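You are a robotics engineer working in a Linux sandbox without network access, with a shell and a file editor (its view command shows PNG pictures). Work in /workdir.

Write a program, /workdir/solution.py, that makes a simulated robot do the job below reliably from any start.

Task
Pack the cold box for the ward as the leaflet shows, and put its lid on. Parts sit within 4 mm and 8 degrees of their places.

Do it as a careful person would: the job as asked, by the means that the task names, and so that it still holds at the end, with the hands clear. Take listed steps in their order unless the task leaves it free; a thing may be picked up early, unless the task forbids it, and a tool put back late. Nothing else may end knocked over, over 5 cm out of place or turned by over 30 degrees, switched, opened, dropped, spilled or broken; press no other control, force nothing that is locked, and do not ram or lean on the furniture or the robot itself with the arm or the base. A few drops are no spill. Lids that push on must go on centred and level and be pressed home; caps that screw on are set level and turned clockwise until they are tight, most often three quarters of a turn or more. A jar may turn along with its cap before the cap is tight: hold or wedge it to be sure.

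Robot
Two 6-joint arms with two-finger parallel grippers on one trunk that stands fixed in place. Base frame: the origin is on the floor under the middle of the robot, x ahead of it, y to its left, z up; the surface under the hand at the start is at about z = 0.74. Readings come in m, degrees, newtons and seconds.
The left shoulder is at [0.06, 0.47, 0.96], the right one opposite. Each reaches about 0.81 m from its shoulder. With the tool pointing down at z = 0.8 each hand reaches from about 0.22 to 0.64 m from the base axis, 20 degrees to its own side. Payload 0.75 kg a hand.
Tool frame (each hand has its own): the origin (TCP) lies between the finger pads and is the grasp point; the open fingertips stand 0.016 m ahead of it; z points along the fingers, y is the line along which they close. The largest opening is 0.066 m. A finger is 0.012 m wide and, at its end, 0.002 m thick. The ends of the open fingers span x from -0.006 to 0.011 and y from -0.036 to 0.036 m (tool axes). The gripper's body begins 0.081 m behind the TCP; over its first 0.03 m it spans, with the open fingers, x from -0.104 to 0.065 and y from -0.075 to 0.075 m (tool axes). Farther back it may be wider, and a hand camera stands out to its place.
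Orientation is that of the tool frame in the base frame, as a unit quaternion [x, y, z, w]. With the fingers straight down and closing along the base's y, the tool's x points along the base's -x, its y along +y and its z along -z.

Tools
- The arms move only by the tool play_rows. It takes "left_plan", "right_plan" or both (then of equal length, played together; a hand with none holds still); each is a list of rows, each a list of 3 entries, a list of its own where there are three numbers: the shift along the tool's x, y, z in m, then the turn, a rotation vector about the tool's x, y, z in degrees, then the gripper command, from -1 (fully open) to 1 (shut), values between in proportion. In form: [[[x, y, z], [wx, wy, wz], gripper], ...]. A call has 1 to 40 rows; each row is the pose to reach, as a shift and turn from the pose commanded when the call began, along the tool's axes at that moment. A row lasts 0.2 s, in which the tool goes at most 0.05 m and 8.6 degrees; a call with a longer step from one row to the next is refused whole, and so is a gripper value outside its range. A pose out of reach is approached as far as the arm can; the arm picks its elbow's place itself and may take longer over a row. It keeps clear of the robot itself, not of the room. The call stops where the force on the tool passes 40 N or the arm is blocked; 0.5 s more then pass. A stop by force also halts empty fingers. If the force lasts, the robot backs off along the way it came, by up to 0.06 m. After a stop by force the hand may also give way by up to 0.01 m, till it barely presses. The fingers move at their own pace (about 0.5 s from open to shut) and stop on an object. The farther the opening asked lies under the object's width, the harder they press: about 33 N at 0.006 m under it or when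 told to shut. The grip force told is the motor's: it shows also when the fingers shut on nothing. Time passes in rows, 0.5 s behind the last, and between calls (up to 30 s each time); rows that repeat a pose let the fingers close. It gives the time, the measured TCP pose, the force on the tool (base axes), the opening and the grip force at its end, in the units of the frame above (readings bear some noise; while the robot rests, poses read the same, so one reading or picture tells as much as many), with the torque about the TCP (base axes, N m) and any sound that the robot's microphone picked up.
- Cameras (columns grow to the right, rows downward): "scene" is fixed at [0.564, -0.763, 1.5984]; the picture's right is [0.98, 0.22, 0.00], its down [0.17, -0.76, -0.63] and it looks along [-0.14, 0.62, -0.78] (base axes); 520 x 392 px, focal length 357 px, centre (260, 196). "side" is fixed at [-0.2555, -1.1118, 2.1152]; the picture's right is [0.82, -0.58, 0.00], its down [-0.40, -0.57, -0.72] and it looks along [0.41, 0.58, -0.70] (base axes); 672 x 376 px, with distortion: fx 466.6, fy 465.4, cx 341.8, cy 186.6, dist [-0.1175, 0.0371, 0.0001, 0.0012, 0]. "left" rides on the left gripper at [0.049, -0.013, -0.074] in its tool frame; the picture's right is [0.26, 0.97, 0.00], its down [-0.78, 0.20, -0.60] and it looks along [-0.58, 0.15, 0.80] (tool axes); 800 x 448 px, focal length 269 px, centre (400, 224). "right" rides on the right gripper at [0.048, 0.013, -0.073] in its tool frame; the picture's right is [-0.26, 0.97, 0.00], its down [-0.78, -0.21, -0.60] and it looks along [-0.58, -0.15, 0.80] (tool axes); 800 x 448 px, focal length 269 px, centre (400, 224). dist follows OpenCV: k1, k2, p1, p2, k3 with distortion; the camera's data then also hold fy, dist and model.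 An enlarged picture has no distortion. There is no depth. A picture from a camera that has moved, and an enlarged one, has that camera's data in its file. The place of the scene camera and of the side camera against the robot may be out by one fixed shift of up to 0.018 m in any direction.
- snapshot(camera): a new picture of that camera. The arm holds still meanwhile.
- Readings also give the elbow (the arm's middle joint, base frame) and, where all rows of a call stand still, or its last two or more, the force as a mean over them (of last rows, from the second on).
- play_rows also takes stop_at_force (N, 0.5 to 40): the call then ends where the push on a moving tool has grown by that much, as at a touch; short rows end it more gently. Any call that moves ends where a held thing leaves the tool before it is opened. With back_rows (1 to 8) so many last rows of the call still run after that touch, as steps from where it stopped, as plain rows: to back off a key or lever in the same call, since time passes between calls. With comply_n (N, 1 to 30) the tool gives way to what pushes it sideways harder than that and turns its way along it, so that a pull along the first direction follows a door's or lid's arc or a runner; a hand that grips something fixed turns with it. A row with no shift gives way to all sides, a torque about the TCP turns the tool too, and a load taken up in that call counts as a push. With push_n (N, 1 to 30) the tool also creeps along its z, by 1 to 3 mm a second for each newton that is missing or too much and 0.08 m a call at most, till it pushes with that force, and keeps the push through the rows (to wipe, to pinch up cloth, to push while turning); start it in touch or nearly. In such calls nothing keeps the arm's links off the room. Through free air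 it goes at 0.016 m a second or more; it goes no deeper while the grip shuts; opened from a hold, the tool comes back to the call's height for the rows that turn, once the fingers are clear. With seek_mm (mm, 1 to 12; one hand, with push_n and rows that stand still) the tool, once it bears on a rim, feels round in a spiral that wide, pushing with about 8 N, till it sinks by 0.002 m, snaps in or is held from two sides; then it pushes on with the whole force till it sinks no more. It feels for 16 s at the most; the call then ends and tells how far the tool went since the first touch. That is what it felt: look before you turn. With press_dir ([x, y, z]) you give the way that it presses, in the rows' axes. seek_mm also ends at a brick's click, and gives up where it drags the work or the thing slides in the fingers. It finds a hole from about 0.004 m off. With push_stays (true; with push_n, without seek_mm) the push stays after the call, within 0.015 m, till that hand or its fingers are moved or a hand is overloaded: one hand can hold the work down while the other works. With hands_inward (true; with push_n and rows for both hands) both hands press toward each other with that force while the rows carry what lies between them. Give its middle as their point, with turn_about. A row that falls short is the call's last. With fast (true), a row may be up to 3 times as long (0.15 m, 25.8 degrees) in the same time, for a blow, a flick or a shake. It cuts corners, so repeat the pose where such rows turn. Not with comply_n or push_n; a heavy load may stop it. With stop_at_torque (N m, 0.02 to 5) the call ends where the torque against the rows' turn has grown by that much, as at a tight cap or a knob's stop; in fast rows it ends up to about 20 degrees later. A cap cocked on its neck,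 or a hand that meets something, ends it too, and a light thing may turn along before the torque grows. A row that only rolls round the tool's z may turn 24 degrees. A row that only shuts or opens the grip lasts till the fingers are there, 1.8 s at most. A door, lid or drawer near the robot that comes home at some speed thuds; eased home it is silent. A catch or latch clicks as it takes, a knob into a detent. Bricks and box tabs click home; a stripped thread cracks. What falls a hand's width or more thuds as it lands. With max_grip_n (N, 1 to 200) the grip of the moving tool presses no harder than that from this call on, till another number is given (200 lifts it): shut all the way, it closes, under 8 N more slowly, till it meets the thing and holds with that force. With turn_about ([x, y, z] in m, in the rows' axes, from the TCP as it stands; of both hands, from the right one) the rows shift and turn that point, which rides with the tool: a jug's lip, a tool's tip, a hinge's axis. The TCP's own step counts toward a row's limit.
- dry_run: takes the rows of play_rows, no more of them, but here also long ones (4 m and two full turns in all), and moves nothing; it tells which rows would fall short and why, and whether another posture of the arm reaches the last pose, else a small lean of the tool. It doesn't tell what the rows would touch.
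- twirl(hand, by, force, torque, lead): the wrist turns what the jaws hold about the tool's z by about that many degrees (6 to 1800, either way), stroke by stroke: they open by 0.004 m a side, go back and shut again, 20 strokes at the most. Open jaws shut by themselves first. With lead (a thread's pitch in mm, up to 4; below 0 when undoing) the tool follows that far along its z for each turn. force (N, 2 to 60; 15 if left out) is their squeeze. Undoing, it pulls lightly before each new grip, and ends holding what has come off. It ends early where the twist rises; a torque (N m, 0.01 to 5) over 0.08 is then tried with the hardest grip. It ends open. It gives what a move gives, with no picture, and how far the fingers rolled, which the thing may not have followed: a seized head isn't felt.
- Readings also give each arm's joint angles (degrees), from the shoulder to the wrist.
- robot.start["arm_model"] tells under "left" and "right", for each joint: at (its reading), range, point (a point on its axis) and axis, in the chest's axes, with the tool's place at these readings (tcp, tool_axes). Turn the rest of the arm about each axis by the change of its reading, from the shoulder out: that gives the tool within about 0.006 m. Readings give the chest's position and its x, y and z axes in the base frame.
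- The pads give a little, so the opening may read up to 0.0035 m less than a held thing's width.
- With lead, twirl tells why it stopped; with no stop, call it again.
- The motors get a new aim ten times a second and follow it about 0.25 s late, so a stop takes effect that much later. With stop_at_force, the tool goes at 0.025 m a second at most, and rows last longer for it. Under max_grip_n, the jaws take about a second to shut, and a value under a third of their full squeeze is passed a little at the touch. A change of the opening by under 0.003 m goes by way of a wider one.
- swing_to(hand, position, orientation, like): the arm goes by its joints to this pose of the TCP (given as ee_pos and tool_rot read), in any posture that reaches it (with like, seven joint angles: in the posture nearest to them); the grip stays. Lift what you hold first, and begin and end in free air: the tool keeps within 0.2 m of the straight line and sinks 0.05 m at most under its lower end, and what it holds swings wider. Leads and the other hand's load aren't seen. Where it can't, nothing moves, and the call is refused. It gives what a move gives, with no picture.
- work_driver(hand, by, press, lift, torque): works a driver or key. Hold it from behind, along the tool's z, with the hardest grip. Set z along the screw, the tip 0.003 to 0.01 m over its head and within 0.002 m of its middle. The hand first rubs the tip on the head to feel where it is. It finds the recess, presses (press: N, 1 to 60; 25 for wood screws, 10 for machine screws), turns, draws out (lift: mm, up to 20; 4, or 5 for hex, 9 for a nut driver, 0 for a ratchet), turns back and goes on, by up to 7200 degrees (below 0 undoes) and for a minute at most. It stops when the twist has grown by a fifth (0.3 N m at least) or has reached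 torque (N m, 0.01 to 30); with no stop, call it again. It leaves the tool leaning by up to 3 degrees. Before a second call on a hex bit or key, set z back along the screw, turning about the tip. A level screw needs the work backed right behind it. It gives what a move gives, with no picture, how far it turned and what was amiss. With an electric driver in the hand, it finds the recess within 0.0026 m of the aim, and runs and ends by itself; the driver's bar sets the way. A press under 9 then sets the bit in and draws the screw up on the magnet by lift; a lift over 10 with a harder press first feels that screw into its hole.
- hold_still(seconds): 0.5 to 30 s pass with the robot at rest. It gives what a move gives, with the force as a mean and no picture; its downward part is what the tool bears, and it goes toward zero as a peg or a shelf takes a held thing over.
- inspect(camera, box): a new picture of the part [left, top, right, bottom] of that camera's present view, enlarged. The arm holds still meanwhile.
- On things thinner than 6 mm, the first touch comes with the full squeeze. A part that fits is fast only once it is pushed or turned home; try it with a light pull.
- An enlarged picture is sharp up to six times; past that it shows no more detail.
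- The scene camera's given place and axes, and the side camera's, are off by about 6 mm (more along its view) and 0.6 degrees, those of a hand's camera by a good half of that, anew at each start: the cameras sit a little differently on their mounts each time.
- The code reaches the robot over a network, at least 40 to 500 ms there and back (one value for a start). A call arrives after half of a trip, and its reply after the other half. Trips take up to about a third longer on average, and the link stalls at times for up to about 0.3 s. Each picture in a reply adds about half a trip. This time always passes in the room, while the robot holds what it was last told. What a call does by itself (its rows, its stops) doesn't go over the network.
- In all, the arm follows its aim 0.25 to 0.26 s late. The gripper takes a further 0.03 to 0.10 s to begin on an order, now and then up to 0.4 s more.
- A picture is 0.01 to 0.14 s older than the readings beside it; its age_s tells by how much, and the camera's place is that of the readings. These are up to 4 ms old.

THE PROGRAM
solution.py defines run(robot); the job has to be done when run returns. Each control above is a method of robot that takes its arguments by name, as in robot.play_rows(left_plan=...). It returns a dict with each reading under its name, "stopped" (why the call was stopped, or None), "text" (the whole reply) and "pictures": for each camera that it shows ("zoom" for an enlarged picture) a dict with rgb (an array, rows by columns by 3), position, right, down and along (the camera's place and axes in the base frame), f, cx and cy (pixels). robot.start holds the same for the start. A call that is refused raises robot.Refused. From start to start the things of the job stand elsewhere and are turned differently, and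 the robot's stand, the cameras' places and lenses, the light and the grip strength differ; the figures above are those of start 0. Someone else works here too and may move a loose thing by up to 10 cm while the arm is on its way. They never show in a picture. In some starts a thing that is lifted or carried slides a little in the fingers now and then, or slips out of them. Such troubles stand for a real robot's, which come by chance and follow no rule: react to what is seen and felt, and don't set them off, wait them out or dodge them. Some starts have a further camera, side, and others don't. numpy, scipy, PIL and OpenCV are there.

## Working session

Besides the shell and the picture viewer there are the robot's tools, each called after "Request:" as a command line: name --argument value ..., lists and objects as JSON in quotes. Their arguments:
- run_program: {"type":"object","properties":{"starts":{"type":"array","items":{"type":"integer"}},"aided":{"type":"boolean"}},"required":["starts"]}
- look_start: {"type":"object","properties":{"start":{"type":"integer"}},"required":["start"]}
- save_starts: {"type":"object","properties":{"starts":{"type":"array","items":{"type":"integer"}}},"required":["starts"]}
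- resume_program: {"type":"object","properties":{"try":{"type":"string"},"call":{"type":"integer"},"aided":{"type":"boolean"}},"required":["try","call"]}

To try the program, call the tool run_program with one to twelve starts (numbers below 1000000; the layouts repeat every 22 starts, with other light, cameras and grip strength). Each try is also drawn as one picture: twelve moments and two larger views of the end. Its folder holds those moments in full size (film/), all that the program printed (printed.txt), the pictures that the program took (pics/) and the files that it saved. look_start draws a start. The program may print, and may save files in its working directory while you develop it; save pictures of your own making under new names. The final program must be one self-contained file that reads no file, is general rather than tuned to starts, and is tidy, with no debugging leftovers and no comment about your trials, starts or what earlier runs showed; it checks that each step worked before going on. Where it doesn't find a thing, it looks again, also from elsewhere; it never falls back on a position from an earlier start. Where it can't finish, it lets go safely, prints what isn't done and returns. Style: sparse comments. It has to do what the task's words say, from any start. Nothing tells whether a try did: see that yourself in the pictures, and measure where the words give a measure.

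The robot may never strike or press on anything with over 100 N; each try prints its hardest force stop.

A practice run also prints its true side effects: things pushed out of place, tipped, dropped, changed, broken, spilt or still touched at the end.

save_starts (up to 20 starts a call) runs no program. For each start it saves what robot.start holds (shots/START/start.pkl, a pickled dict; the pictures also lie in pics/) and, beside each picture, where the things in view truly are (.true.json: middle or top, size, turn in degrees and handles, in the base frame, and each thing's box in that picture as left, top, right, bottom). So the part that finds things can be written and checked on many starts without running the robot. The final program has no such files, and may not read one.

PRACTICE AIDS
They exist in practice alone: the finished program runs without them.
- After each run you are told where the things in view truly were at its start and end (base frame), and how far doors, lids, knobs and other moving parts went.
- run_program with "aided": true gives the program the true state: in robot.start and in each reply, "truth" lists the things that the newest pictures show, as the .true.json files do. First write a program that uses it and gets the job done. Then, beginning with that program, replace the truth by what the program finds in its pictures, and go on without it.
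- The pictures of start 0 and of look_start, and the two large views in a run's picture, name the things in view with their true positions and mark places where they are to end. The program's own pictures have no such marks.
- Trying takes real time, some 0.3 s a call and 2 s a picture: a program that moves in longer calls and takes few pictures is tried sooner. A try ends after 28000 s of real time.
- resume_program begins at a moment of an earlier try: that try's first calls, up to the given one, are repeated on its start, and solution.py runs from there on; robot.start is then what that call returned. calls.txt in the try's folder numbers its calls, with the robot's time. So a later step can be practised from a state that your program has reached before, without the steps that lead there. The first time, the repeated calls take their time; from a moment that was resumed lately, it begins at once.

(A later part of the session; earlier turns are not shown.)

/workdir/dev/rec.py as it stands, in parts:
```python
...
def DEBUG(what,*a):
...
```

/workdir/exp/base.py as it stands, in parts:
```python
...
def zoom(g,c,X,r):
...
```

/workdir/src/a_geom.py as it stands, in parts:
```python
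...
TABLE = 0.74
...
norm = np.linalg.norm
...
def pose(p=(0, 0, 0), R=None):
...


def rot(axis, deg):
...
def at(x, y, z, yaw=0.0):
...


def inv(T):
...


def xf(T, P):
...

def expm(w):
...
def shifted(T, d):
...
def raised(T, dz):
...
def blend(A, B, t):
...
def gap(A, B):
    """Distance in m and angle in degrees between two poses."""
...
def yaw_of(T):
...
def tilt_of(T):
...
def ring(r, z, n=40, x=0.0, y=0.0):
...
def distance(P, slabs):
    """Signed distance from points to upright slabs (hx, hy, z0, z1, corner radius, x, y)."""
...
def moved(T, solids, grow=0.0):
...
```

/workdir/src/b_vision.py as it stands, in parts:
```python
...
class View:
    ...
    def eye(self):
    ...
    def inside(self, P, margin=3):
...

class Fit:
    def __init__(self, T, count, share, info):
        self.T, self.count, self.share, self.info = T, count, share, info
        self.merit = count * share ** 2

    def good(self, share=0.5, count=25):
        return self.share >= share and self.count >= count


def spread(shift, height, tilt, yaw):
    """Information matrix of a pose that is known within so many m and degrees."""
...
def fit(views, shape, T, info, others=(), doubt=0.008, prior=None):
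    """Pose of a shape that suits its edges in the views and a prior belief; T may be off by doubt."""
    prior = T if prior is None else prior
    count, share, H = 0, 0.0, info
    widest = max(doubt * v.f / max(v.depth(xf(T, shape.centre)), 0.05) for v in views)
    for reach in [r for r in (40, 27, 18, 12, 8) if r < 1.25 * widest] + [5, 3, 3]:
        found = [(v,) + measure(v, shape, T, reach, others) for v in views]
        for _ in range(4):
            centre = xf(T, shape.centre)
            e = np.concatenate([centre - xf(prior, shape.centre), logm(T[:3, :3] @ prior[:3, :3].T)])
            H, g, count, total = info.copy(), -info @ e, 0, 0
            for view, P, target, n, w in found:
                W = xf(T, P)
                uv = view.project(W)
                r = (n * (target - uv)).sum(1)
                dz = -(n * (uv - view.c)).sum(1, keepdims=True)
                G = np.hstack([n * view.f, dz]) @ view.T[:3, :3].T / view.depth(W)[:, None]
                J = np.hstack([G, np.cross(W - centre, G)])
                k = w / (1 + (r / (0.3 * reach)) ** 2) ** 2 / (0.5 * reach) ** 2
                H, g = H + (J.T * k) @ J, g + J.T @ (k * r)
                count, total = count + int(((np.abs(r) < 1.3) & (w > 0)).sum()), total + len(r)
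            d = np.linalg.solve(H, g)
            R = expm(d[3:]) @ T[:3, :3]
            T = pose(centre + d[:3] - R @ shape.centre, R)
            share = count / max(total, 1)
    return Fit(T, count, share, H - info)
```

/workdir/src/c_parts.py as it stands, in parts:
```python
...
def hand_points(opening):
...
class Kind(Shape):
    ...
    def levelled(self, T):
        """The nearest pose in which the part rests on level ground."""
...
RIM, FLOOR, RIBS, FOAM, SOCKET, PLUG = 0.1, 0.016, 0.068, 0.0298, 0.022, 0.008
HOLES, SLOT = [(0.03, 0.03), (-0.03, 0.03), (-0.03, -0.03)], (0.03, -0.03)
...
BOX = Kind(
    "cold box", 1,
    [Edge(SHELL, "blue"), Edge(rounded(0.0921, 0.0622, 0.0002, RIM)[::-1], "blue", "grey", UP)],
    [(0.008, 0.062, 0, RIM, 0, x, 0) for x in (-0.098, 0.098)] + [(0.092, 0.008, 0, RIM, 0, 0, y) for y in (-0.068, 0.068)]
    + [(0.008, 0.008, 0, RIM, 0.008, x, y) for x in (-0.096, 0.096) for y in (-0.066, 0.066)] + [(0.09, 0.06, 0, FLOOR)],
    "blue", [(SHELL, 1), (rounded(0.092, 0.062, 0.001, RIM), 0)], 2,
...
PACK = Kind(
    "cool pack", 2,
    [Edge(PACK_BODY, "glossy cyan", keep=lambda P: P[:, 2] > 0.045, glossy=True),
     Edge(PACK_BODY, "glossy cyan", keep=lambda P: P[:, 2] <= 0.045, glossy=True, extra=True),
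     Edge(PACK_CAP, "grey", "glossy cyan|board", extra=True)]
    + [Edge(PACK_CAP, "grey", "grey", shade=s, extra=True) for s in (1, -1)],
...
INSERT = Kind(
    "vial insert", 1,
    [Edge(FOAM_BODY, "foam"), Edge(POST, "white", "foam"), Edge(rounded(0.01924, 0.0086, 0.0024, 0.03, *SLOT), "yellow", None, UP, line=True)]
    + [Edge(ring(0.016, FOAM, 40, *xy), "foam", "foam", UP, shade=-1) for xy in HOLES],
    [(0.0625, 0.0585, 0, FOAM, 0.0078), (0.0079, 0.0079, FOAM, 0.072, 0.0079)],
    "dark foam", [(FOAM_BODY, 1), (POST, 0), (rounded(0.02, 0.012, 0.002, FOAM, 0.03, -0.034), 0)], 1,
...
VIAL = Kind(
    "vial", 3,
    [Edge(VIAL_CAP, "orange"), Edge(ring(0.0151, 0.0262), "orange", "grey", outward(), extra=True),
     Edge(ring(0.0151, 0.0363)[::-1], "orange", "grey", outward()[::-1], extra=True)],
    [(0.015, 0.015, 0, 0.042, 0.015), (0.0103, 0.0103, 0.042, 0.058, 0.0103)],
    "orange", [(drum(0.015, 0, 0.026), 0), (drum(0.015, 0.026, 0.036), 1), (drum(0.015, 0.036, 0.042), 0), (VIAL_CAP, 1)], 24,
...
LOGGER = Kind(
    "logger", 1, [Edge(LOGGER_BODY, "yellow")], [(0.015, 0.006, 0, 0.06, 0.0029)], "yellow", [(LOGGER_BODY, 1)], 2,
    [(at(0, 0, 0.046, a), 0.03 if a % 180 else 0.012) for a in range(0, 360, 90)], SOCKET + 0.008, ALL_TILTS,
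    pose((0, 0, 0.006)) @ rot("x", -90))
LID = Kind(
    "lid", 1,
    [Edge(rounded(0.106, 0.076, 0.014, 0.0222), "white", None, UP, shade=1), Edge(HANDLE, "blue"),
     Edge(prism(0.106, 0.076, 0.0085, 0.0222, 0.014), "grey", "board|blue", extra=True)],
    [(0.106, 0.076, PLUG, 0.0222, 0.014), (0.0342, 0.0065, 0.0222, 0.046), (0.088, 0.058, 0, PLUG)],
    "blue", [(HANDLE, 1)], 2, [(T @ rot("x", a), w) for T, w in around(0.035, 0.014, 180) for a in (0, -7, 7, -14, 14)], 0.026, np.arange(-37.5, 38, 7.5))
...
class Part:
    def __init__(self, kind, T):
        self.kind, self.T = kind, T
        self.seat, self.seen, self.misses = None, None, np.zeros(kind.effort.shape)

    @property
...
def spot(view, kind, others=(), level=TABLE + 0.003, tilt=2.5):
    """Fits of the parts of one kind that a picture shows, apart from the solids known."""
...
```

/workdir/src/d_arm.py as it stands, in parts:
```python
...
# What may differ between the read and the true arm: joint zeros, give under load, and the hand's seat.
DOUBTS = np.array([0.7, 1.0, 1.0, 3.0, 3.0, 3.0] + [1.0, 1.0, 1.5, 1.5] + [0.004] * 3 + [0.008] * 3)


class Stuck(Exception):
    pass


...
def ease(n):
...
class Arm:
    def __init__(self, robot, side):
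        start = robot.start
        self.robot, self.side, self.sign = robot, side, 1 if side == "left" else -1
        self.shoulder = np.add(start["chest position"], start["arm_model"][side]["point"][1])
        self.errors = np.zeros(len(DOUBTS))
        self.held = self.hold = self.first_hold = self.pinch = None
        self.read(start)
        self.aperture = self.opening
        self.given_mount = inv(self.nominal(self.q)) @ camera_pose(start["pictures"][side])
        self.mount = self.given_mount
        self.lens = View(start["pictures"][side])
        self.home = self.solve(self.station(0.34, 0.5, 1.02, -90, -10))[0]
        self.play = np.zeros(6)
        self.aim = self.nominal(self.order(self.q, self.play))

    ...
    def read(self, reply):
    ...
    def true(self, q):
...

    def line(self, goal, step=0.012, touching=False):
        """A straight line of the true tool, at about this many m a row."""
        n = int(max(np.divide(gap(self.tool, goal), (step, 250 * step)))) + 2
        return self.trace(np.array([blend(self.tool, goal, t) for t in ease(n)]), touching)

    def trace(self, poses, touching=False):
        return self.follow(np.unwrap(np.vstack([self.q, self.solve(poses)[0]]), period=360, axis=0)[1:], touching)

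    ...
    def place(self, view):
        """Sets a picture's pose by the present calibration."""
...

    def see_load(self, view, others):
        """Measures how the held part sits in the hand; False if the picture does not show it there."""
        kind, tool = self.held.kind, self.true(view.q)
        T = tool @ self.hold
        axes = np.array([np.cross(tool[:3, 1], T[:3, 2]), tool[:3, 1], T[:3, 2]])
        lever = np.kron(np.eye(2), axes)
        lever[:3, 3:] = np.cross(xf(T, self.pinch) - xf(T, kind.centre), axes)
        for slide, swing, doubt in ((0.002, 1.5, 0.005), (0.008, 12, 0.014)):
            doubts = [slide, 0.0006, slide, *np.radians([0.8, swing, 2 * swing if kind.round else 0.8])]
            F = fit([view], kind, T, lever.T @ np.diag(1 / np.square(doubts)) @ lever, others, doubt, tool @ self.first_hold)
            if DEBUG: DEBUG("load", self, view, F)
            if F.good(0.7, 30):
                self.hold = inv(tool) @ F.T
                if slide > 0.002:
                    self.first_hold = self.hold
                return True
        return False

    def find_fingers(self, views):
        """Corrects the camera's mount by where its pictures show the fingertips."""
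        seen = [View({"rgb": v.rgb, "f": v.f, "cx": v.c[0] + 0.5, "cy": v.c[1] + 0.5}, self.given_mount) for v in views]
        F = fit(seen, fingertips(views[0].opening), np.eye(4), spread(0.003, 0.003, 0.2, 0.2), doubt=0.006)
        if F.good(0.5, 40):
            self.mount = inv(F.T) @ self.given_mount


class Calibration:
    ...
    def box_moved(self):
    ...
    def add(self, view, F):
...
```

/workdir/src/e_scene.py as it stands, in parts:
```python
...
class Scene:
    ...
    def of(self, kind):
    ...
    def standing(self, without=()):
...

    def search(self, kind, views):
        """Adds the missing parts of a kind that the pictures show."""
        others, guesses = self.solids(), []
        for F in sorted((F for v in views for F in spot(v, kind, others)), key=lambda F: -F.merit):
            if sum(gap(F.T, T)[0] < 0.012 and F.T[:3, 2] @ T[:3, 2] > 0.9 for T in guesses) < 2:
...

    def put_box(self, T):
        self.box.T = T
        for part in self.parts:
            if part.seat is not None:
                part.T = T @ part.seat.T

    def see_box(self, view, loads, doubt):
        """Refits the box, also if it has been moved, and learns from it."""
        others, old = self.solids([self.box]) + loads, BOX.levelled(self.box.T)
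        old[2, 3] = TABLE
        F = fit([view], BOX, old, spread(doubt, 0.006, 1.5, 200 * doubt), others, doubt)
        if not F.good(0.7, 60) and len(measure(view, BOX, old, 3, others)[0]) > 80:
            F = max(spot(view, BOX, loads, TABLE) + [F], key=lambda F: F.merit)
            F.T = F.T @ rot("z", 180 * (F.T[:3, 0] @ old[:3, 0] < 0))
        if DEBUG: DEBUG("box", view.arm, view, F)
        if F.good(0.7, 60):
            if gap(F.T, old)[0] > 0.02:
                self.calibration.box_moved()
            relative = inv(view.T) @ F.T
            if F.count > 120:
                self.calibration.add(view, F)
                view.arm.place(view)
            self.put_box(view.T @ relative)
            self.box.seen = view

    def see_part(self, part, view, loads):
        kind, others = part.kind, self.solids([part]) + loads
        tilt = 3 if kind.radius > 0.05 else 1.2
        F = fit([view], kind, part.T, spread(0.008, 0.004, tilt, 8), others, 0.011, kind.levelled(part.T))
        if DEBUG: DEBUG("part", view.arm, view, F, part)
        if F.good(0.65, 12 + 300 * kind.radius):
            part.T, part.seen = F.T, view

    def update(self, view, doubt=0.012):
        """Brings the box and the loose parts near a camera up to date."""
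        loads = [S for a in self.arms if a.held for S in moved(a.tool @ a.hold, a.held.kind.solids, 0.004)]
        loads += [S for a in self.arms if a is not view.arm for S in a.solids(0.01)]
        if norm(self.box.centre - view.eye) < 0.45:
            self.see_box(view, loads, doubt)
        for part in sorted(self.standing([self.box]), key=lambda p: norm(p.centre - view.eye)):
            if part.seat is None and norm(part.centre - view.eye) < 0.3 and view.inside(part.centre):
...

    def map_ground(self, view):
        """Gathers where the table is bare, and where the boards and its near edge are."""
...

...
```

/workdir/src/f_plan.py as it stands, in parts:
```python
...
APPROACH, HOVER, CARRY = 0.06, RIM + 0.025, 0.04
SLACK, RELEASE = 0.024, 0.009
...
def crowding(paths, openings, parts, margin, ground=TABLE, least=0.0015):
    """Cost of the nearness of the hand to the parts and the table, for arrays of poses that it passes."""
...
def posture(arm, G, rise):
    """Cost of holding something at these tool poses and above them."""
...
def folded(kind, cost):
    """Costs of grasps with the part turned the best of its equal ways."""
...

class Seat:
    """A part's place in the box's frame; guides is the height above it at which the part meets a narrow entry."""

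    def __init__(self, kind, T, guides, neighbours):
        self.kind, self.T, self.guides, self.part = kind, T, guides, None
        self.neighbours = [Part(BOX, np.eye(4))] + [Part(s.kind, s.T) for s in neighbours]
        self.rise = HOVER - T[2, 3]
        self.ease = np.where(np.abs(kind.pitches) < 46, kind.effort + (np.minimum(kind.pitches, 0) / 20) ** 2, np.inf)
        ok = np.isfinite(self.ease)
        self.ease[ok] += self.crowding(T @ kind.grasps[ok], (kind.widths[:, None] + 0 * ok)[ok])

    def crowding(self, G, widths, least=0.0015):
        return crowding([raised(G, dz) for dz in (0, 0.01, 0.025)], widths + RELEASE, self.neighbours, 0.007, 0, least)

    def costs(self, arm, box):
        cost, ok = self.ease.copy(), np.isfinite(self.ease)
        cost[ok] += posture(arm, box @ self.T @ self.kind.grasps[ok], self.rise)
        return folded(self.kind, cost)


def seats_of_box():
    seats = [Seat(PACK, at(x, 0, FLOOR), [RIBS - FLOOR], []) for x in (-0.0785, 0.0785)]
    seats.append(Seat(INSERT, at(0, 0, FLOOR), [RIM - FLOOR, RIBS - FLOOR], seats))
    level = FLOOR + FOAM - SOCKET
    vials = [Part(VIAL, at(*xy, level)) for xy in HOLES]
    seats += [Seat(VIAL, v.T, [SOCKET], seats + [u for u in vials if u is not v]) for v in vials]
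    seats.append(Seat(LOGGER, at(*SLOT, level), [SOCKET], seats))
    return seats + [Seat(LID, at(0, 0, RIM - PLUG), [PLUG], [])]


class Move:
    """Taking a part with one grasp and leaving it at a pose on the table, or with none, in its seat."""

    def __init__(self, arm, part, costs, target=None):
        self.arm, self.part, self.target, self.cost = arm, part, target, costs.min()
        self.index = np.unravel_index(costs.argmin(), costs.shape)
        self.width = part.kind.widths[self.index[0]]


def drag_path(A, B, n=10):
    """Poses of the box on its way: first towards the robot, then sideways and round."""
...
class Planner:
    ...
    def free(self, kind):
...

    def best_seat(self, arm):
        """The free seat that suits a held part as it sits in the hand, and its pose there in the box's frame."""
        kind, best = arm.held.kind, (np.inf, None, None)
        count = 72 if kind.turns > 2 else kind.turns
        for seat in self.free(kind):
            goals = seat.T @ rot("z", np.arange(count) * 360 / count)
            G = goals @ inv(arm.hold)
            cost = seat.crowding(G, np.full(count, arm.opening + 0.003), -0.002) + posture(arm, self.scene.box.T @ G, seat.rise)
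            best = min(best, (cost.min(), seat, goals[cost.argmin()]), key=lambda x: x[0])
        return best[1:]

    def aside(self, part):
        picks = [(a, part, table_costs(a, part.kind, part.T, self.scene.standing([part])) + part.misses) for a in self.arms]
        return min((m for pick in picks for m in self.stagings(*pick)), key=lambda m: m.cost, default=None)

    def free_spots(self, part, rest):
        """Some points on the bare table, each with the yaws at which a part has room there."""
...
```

View /workdir/view/a.png

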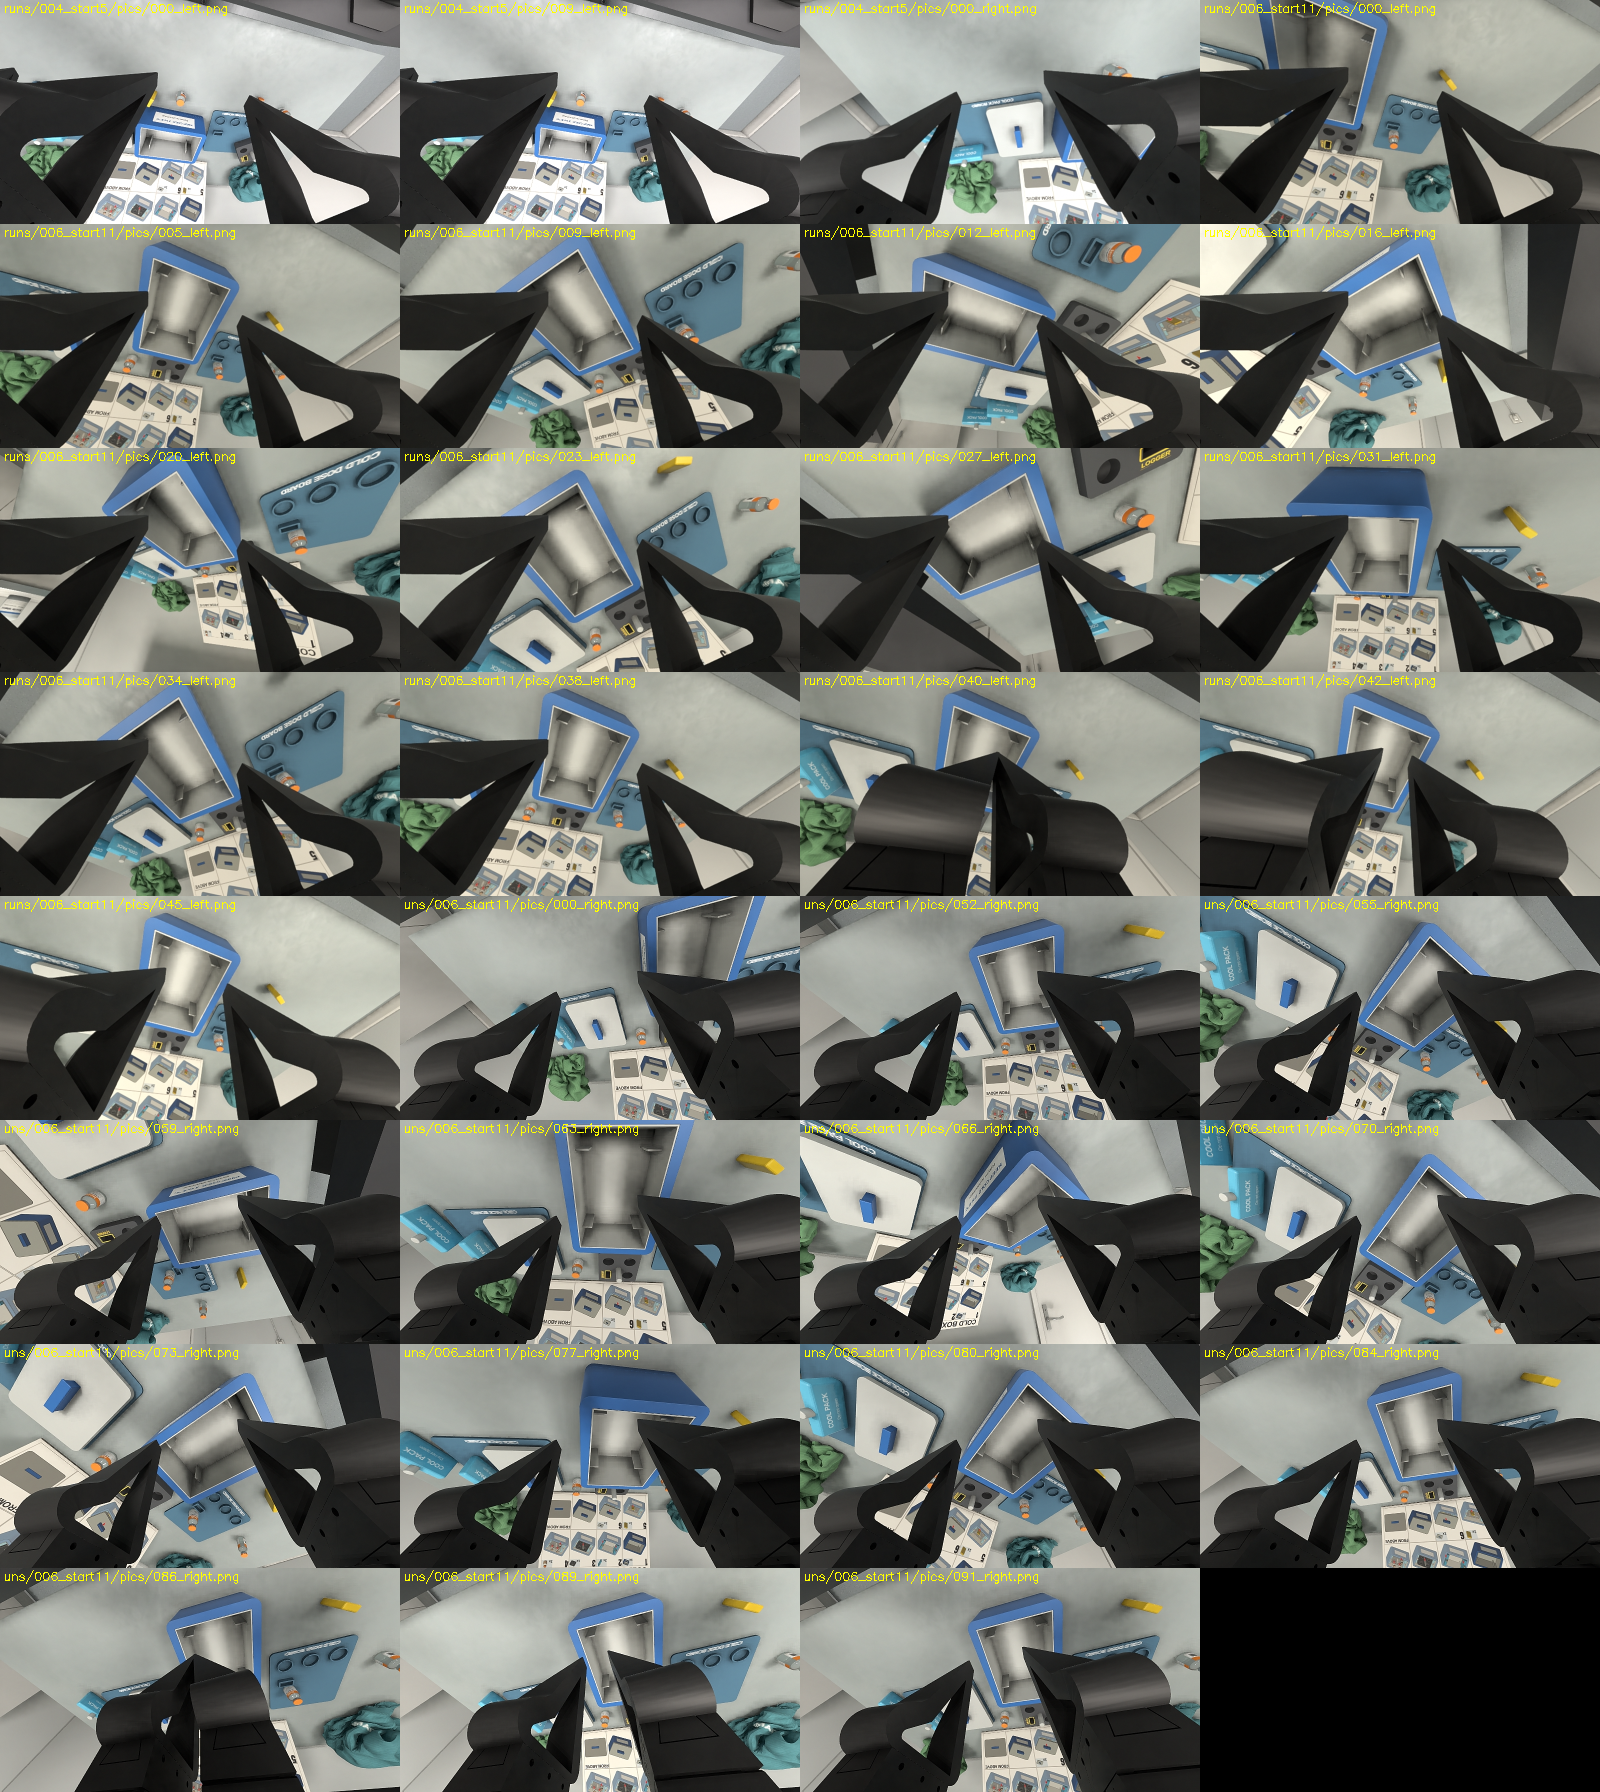

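```bash
cd /workdir && python3 - <<'EOF'
import cv2,glob
for f in sorted(glob.glob('runs/004_start5/pics/*zoom.png')+glob.glob('runs/003_start5/pics/*zoom.png')): print(f,cv2.imread(f).shape)
EOF
python3 tools/sheet.py view/a.png 3 0.6 runs/004_start5/pics/*zoom.png
```

```text
runs/003_start5/pics/001_zoom.png (392, 520, 3)
runs/004_start5/pics/001_zoom.png (392, 520, 3)
runs/004_start5/pics/002_zoom.png (392, 520, 3)
runs/004_start5/pics/003_zoom.png (392, 520, 3)
runs/004_start5/pics/004_zoom.png (392, 520, 3)
runs/004_start5/pics/005_zoom.png (392, 520, 3)
runs/004_start5/pics/006_zoom.png (392, 520, 3)
runs/004_start5/pics/007_zoom.png (392, 520, 3)
runs/004_start5/pics/008_zoom.png (392, 520, 3)
```

View /workdir/view/a.png

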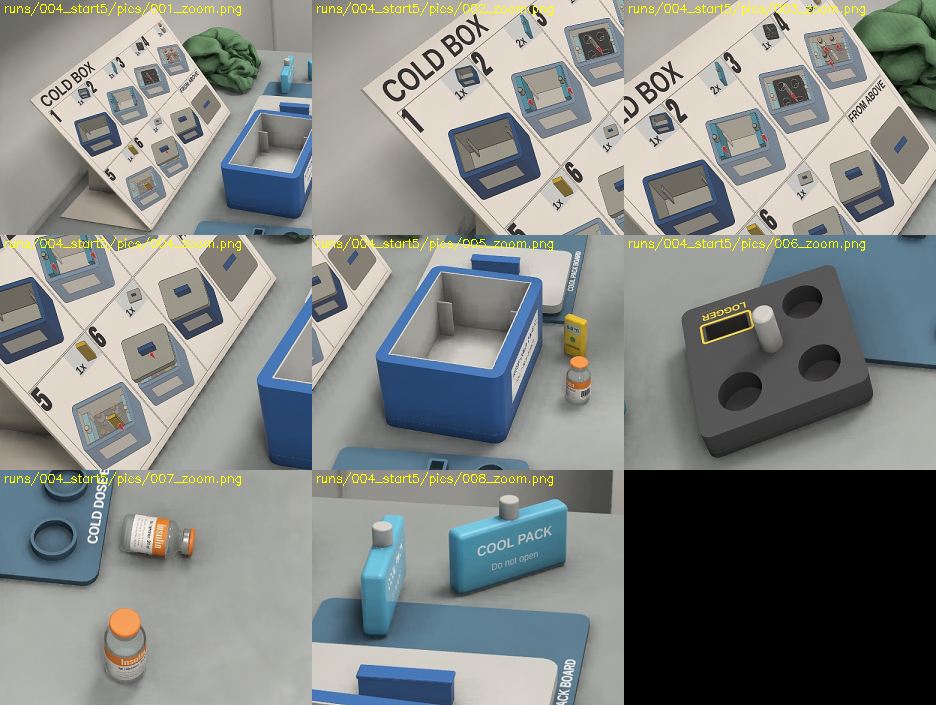

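```bash
cd /workdir && cp -r src /workdir/exp/src_v1 && python3 - <<'EOF'
def sub(p,old,new):
    s=open(p).read(); assert old in s,(p,old[:60]); open(p,'w').write(s.replace(old,new))
def between(p,a,b,new):
    s=open(p).read(); i=s.index(a); j=s.index(b,i) if b else len(s); open(p,'w').write(s[:i]+new+s[j:])

# ---- parts
sub('src/c_parts.py','''        self.seat, self.seen, self.misses = None, None, np.zeros(kind.effort.shape)
''','''        self.seat = self.in_box = self.seen = None
        self.misses, self.redone = np.zeros(kind.effort.shape), 0
''')

# ---- arm
between('src/d_arm.py','    def line(self','    def trace','''    def line(self, goal, step=0.012, touching=False, lead=1.0):
        """A straight line of the true tool, at about this many m a row; all but the height is done after a share lead of it."""
        start = self.tool
        t = ease(int(max(np.divide(gap(start, goal), (step, 250 * step)))) + 2)
        poses = np.array([blend(start, goal, min(s / lead, 1)) for s in t])
        poses[:, 2, 3] = start[2, 3] + t * (goal[2, 3] - start[2, 3])
        return self.trace(poses, touching)

''')
between('src/d_arm.py','    def see_load','    def find_fingers','''    def see_load(self, view, others):
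        """Measures how the held part sits in the hand; False if the picture does not show it there."""
        kind, tool = self.held.kind, self.true(view.q)
        T = tool @ self.hold
        pinch, axes = xf(T, self.pinch), np.array([np.cross(tool[:3, 1], T[:3, 2]), tool[:3, 1], T[:3, 2]])
        lever = np.kron(np.eye(2), axes)
        lever[:3, 3:] = np.cross(pinch - xf(T, kind.centre), axes)
        best, most = None, 0
        for slide, swing, doubt, starts, trust in LOAD_DOUBTS[not self.hold_seen:]:
            doubts = [slide, 0.0006, slide, *np.radians([0.8, swing, 2 * swing if kind.round else 0.8])]
            info = lever.T @ np.diag(1 / np.square(doubts)) @ lever
            for angle in starts:
                swung = pose(pinch, expm(np.radians(angle) * axes[1])) @ pose(-pinch) @ T
                F = fit([view], kind, swung, info, others, doubt)
                pierced = distance(xf(inv(F.T) @ tool, hand_points(view.opening + 0.004)), kind.slabs).min() < -0.003
                if best is None or trust * F.merit > most and not pierced:
                    best, most = F, trust * F.merit
            if best.share > 0.8 or best.total < 20:
                break
        if DEBUG: DEBUG("load", self, view, best)
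        if best.good(0.6, 15):
            self.hold, self.hold_seen = inv(tool) @ best.T, True
        return best.good(0.6, 15) or best.total < 20

''')
sub('src/d_arm.py','self.held = self.hold = self.first_hold = self.pinch = None','self.held = self.hold = self.hold_seen = self.pinch = None')
sub('src/d_arm.py','''class Stuck(Exception):''','''# How far a held part may have slid and swung, where the search for it begins, and the trust in what it finds.
LOAD_DOUBTS = [(0.0008, 0.5, 0.004, [0], 1.0), (0.002, 1.5, 0.007, [0], 0.9), (0.008, 10, 0.014, [0, -12, 12, -27, 27], 0.7)]


class Stuck(Exception):''')
sub('src/d_arm.py','''0.008] * 3)


# How far''','''0.008] * 3)

# How far''')

# ---- vision
between('src/b_vision.py','class Fit:','    def good','''class Fit:
    def __init__(self, T, count, total, info):
        self.T, self.count, self.total, self.info = T, count, total, info
        self.share = count / max(total, 1)
        self.merit = count * self.share ** 2

''')
sub('src/b_vision.py','''    count, share, H = 0, 0.0, info
''','')
sub('src/b_vision.py','''            share = count / max(total, 1)
    return Fit(T, count, share, H - info)''','''    return Fit(T, count, total, H - info)''')

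# ---- scene
between('src/e_scene.py','    def put_box','    def map_ground','''    def put_box(self, T):
        self.box.T = T
        for part in self.parts:
            if part.seat is not None:
                part.T = T @ part.in_box

    def see_box(self, view, loads, doubt):
        """Refits the box, also if it has been moved, and learns from it."""
        box, others, last = self.box, self.solids([self.box]) + loads, self.box.seen
        if last is not None and last.arm is view.arm and np.abs(last.q - view.q).max() < 15:
            F = fit([view], BOX, box.T, spread(0.002, 0.002, 0.7, 0.7), others, 0.007)
            if F.good(0.8, 15) or F.total < 25:
                return self.adopt_box(view, F, F.good(0.8, 15))
        old = BOX.levelled(box.T)
        old[2, 3] = TABLE
        info = spread(doubt, 0.006, 1.5, 200 * doubt)
        F = fit([view], BOX, old, info, others, doubt)
        if F.share < 0.7 and F.total > 60:
            fits = [fit([view], BOX, shifted(old, d), info, self.solids(self.of(LID)[:0] + [box]) + loads, 0.025) for d in ring(0.025, 0, 6)]
            if not any(G.good(0.8, 80) for G in fits):
                fits += spot(view, BOX, loads, TABLE)
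            F = max(fits + [F], key=lambda F: F.merit)
            F.T = F.T @ rot("z", 180 * (F.T[:3, 0] @ old[:3, 0] < 0))
        self.adopt_box(view, F, F.good(0.7, 60) or F.good(0.85, 30) and gap(F.T, old)[0] < 0.01)

    def adopt_box(self, view, F, good):
        if DEBUG: DEBUG("box", view.arm, view, F)
        if good:
            if gap(F.T, self.box.T)[0] > 0.012:
                self.calibration.box_moved()
            relative = inv(view.T) @ F.T
            if F.count > 120:
                self.calibration.add(view, F)
                view.arm.place(view)
            self.put_box(view.T @ relative)
            self.box.seen = view

    def see_packed(self, part, view, loads, loose=False):
        """Refits a part that is in its seat; loose, without taking for granted that it sits well."""
        flat = self.box.T @ at(*part.in_box[:2, 3], part.seat.place[2, 3], yaw_of(part.in_box))
        info = spread(0.004, 0.003, 3, 4) if loose else spread(0.002, 0.0012, 0.6, 1.5)
        F = fit([view], part.kind, flat, info, self.solids([part]) + loads, 0.007)
        if DEBUG: DEBUG("part", view.arm, view, F, part)
        if F.good(0.6, 14 + 400 * part.kind.radius):
            part.T, part.in_box, part.seen = F.T, inv(self.box.T) @ F.T, view

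    def see_part(self, part, view, loads):
        """Refits a loose part, also if it has been moved."""
        kind, others = part.kind, self.solids([part]) + loads
        rest, tilt = kind.levelled(part.T), 3 if kind.radius > 0.06 else 1.2
        if gap(rest, part.T)[1] > 9:
            rest, tilt = part.T, 5
        F = fit([view], kind, part.T, spread(0.008, 0.004, tilt, 8), others, 0.011, rest)
        if DEBUG: DEBUG("part", view.arm, view, F, part)
        if F.good(0.65, 12 + 300 * kind.radius):
            part.T, part.seen = F.T, view
        elif F.total > 25 and F.share < 0.4:
            self.parts.remove(part)
            self.search(kind, [view], loads)
            if len(self.of(kind)) < kind.count:
                self.parts.append(part)

    def loads(self, view):
        """What the hands put between a camera and the scene."""
        solids = [S for a in self.arms if a.held for S in moved(a.tool @ a.hold, a.held.kind.solids, 0.004)]
        return solids + [S for a in self.arms if a is not view.arm for S in a.solids(0.01)]

    def update(self, view, doubt=0.012):
        """Brings the box and the parts near a camera up to date."""
        loads = self.loads(view)
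        if norm(self.box.centre - view.eye) < 0.45:
            self.see_box(view, loads, doubt)
        for part in sorted(self.standing([self.box]), key=lambda p: norm(p.centre - view.eye)):
            if norm(part.centre - view.eye) < 0.3 and view.inside(part.centre):
                if part.seat is None:
                    self.see_part(part, view, loads)
                elif part.kind is INSERT:
                    self.see_packed(part, view, loads)
        if not any(a.held for a in self.arms):
            self.map_ground(view)

''')
sub('src/e_scene.py','self.solids(self.of(LID)[:0] + [box]) + loads, 0.025)','others, 0.025)')
sub('src/e_scene.py','''    def search(self, kind, views):
        """Adds the missing parts of a kind that the pictures show."""
        others, guesses = self.solids(), []''','''    def search(self, kind, views, loads=()):
        """Adds the missing parts of a kind that the pictures show."""
        others, guesses = self.solids() + list(loads), []''')

# ---- plan
between('src/f_plan.py','class Seat:','class Move:','''class Seat:
    """A part's place in the box's frame. Each gate is a narrow entry on the way down to it:
    its height over the place, the sideways offset at which it is passed, and the error allowed there."""

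    def __init__(self, kind, place, gates, neighbours, base=None):
        self.kind, self.place, self.gates, self.base, self.part = kind, place, gates, base, None
        self.rise = HOVER - place[2, 3]
        self.ease = np.where(np.abs(kind.pitches) < 46, kind.effort + (np.minimum(kind.pitches, 0) / 20) ** 2, np.inf)
        ok = np.isfinite(self.ease)
        parts = [Part(BOX, np.eye(4))] + [Part(s.kind, s.place) for s in neighbours]
        self.ease[ok] += leaving(place @ kind.grasps[ok], (kind.widths[:, None] + 0 * ok)[ok] + RELEASE, parts)

    @property
    def T(self):
        """The place, carried along with the insert where it lies in that."""
        if self.base is None or self.base.part is None:
            return self.place
        insert = self.base.part.in_box
        return at(*xf(insert, (0, 0, FOAM))[:2], 0, yaw_of(insert)) @ self.place

    def costs(self, arm, box):
        cost, ok = self.ease.copy(), np.isfinite(self.ease)
        cost[ok] += posture(arm, box @ self.T @ self.kind.grasps[ok], self.rise)
        return folded(self.kind, cost)

    def error(self, T):
        """How far a pose in the box's frame is from the place, in m and degrees."""
        D, half = inv(self.T) @ T, 180 / self.kind.turns
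        yaw = 0 if self.kind.turns > 2 else abs((yaw_of(D) + half) % (2 * half) - half)
        return norm((xf(D, self.kind.centre) - self.kind.centre) * [1, 1, 0.6]), max(tilt_of(D), yaw)


def leaving(G, openings, parts, ground=0.0, least=0.0015):
    """Cost of opening the hand this wide at these poses and lifting it."""
    return crowding([raised(G, dz) for dz in (0, 0.01, 0.025)], openings, parts, 0.007, ground, least)


def seats_of_box():
    rim, ribs, level = RIM - FLOOR, RIBS - FLOOR, FLOOR + FOAM - SOCKET
    seats = [Seat(PACK, at(side * 0.0785, 0, FLOOR), [(rim, -side * 0.004, 0.003), (ribs, 0, 0.002), (0, 0, 0.0018)], []) for side in (-1, 1)]
    insert = Seat(INSERT, at(0, 0, FLOOR), [(rim, 0, 0.0025), (ribs, 0, 0.0022), (0, 0, 0.0025)], seats)
    seats.append(insert)
    vials = [Seat(VIAL, at(*xy, level), [], []) for xy in HOLES]
    seats += [Seat(VIAL, v.place, [(SOCKET, 0, 0.0015)], seats + [u for u in vials if u is not v], insert) for v in vials]
    seats.append(Seat(LOGGER, at(*SLOT, level), [(SOCKET, 0, 0.0015)], seats, insert))
    return seats + [Seat(LID, at(0, 0, RIM - PLUG), [(PLUG, 0, 0.0028)], [])]


''')
between('src/f_plan.py','    def best_seat','    def aside','''    def best_seat(self, arm):
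        """The free seat that suits a held part as it sits in the hand, and the part's turn in it."""
        kind, best = arm.held.kind, (np.inf, None, None)
        turns = np.linspace(0, 360, 72 if kind.turns > 2 else kind.turns, endpoint=False)
        for seat in self.free(kind):
            G = self.scene.box.T @ seat.T @ rot("z", turns) @ inv(arm.hold)
            cost = leaving(G, np.full(len(G), arm.opening + 0.003 + RELEASE), self.scene.standing(), TABLE, -0.002) + posture(arm, G, seat.rise)
            best = min(best, (cost.min(), seat, rot("z", turns[cost.argmin()])), key=lambda x: x[0])
        return best[1:]

    def widest(self, arm):
        """How far the hand may open where it is."""
        openings = np.minimum(arm.opening + 0.003 + RELEASE + np.array([0.021, 0.012, 0.005, 0]), 0.066)
        return openings[leaving(np.array([arm.tool] * 4), openings, self.scene.standing(), TABLE - 0.01, -1).argmin()]

''')
EOF
```

```text
(no output)
```

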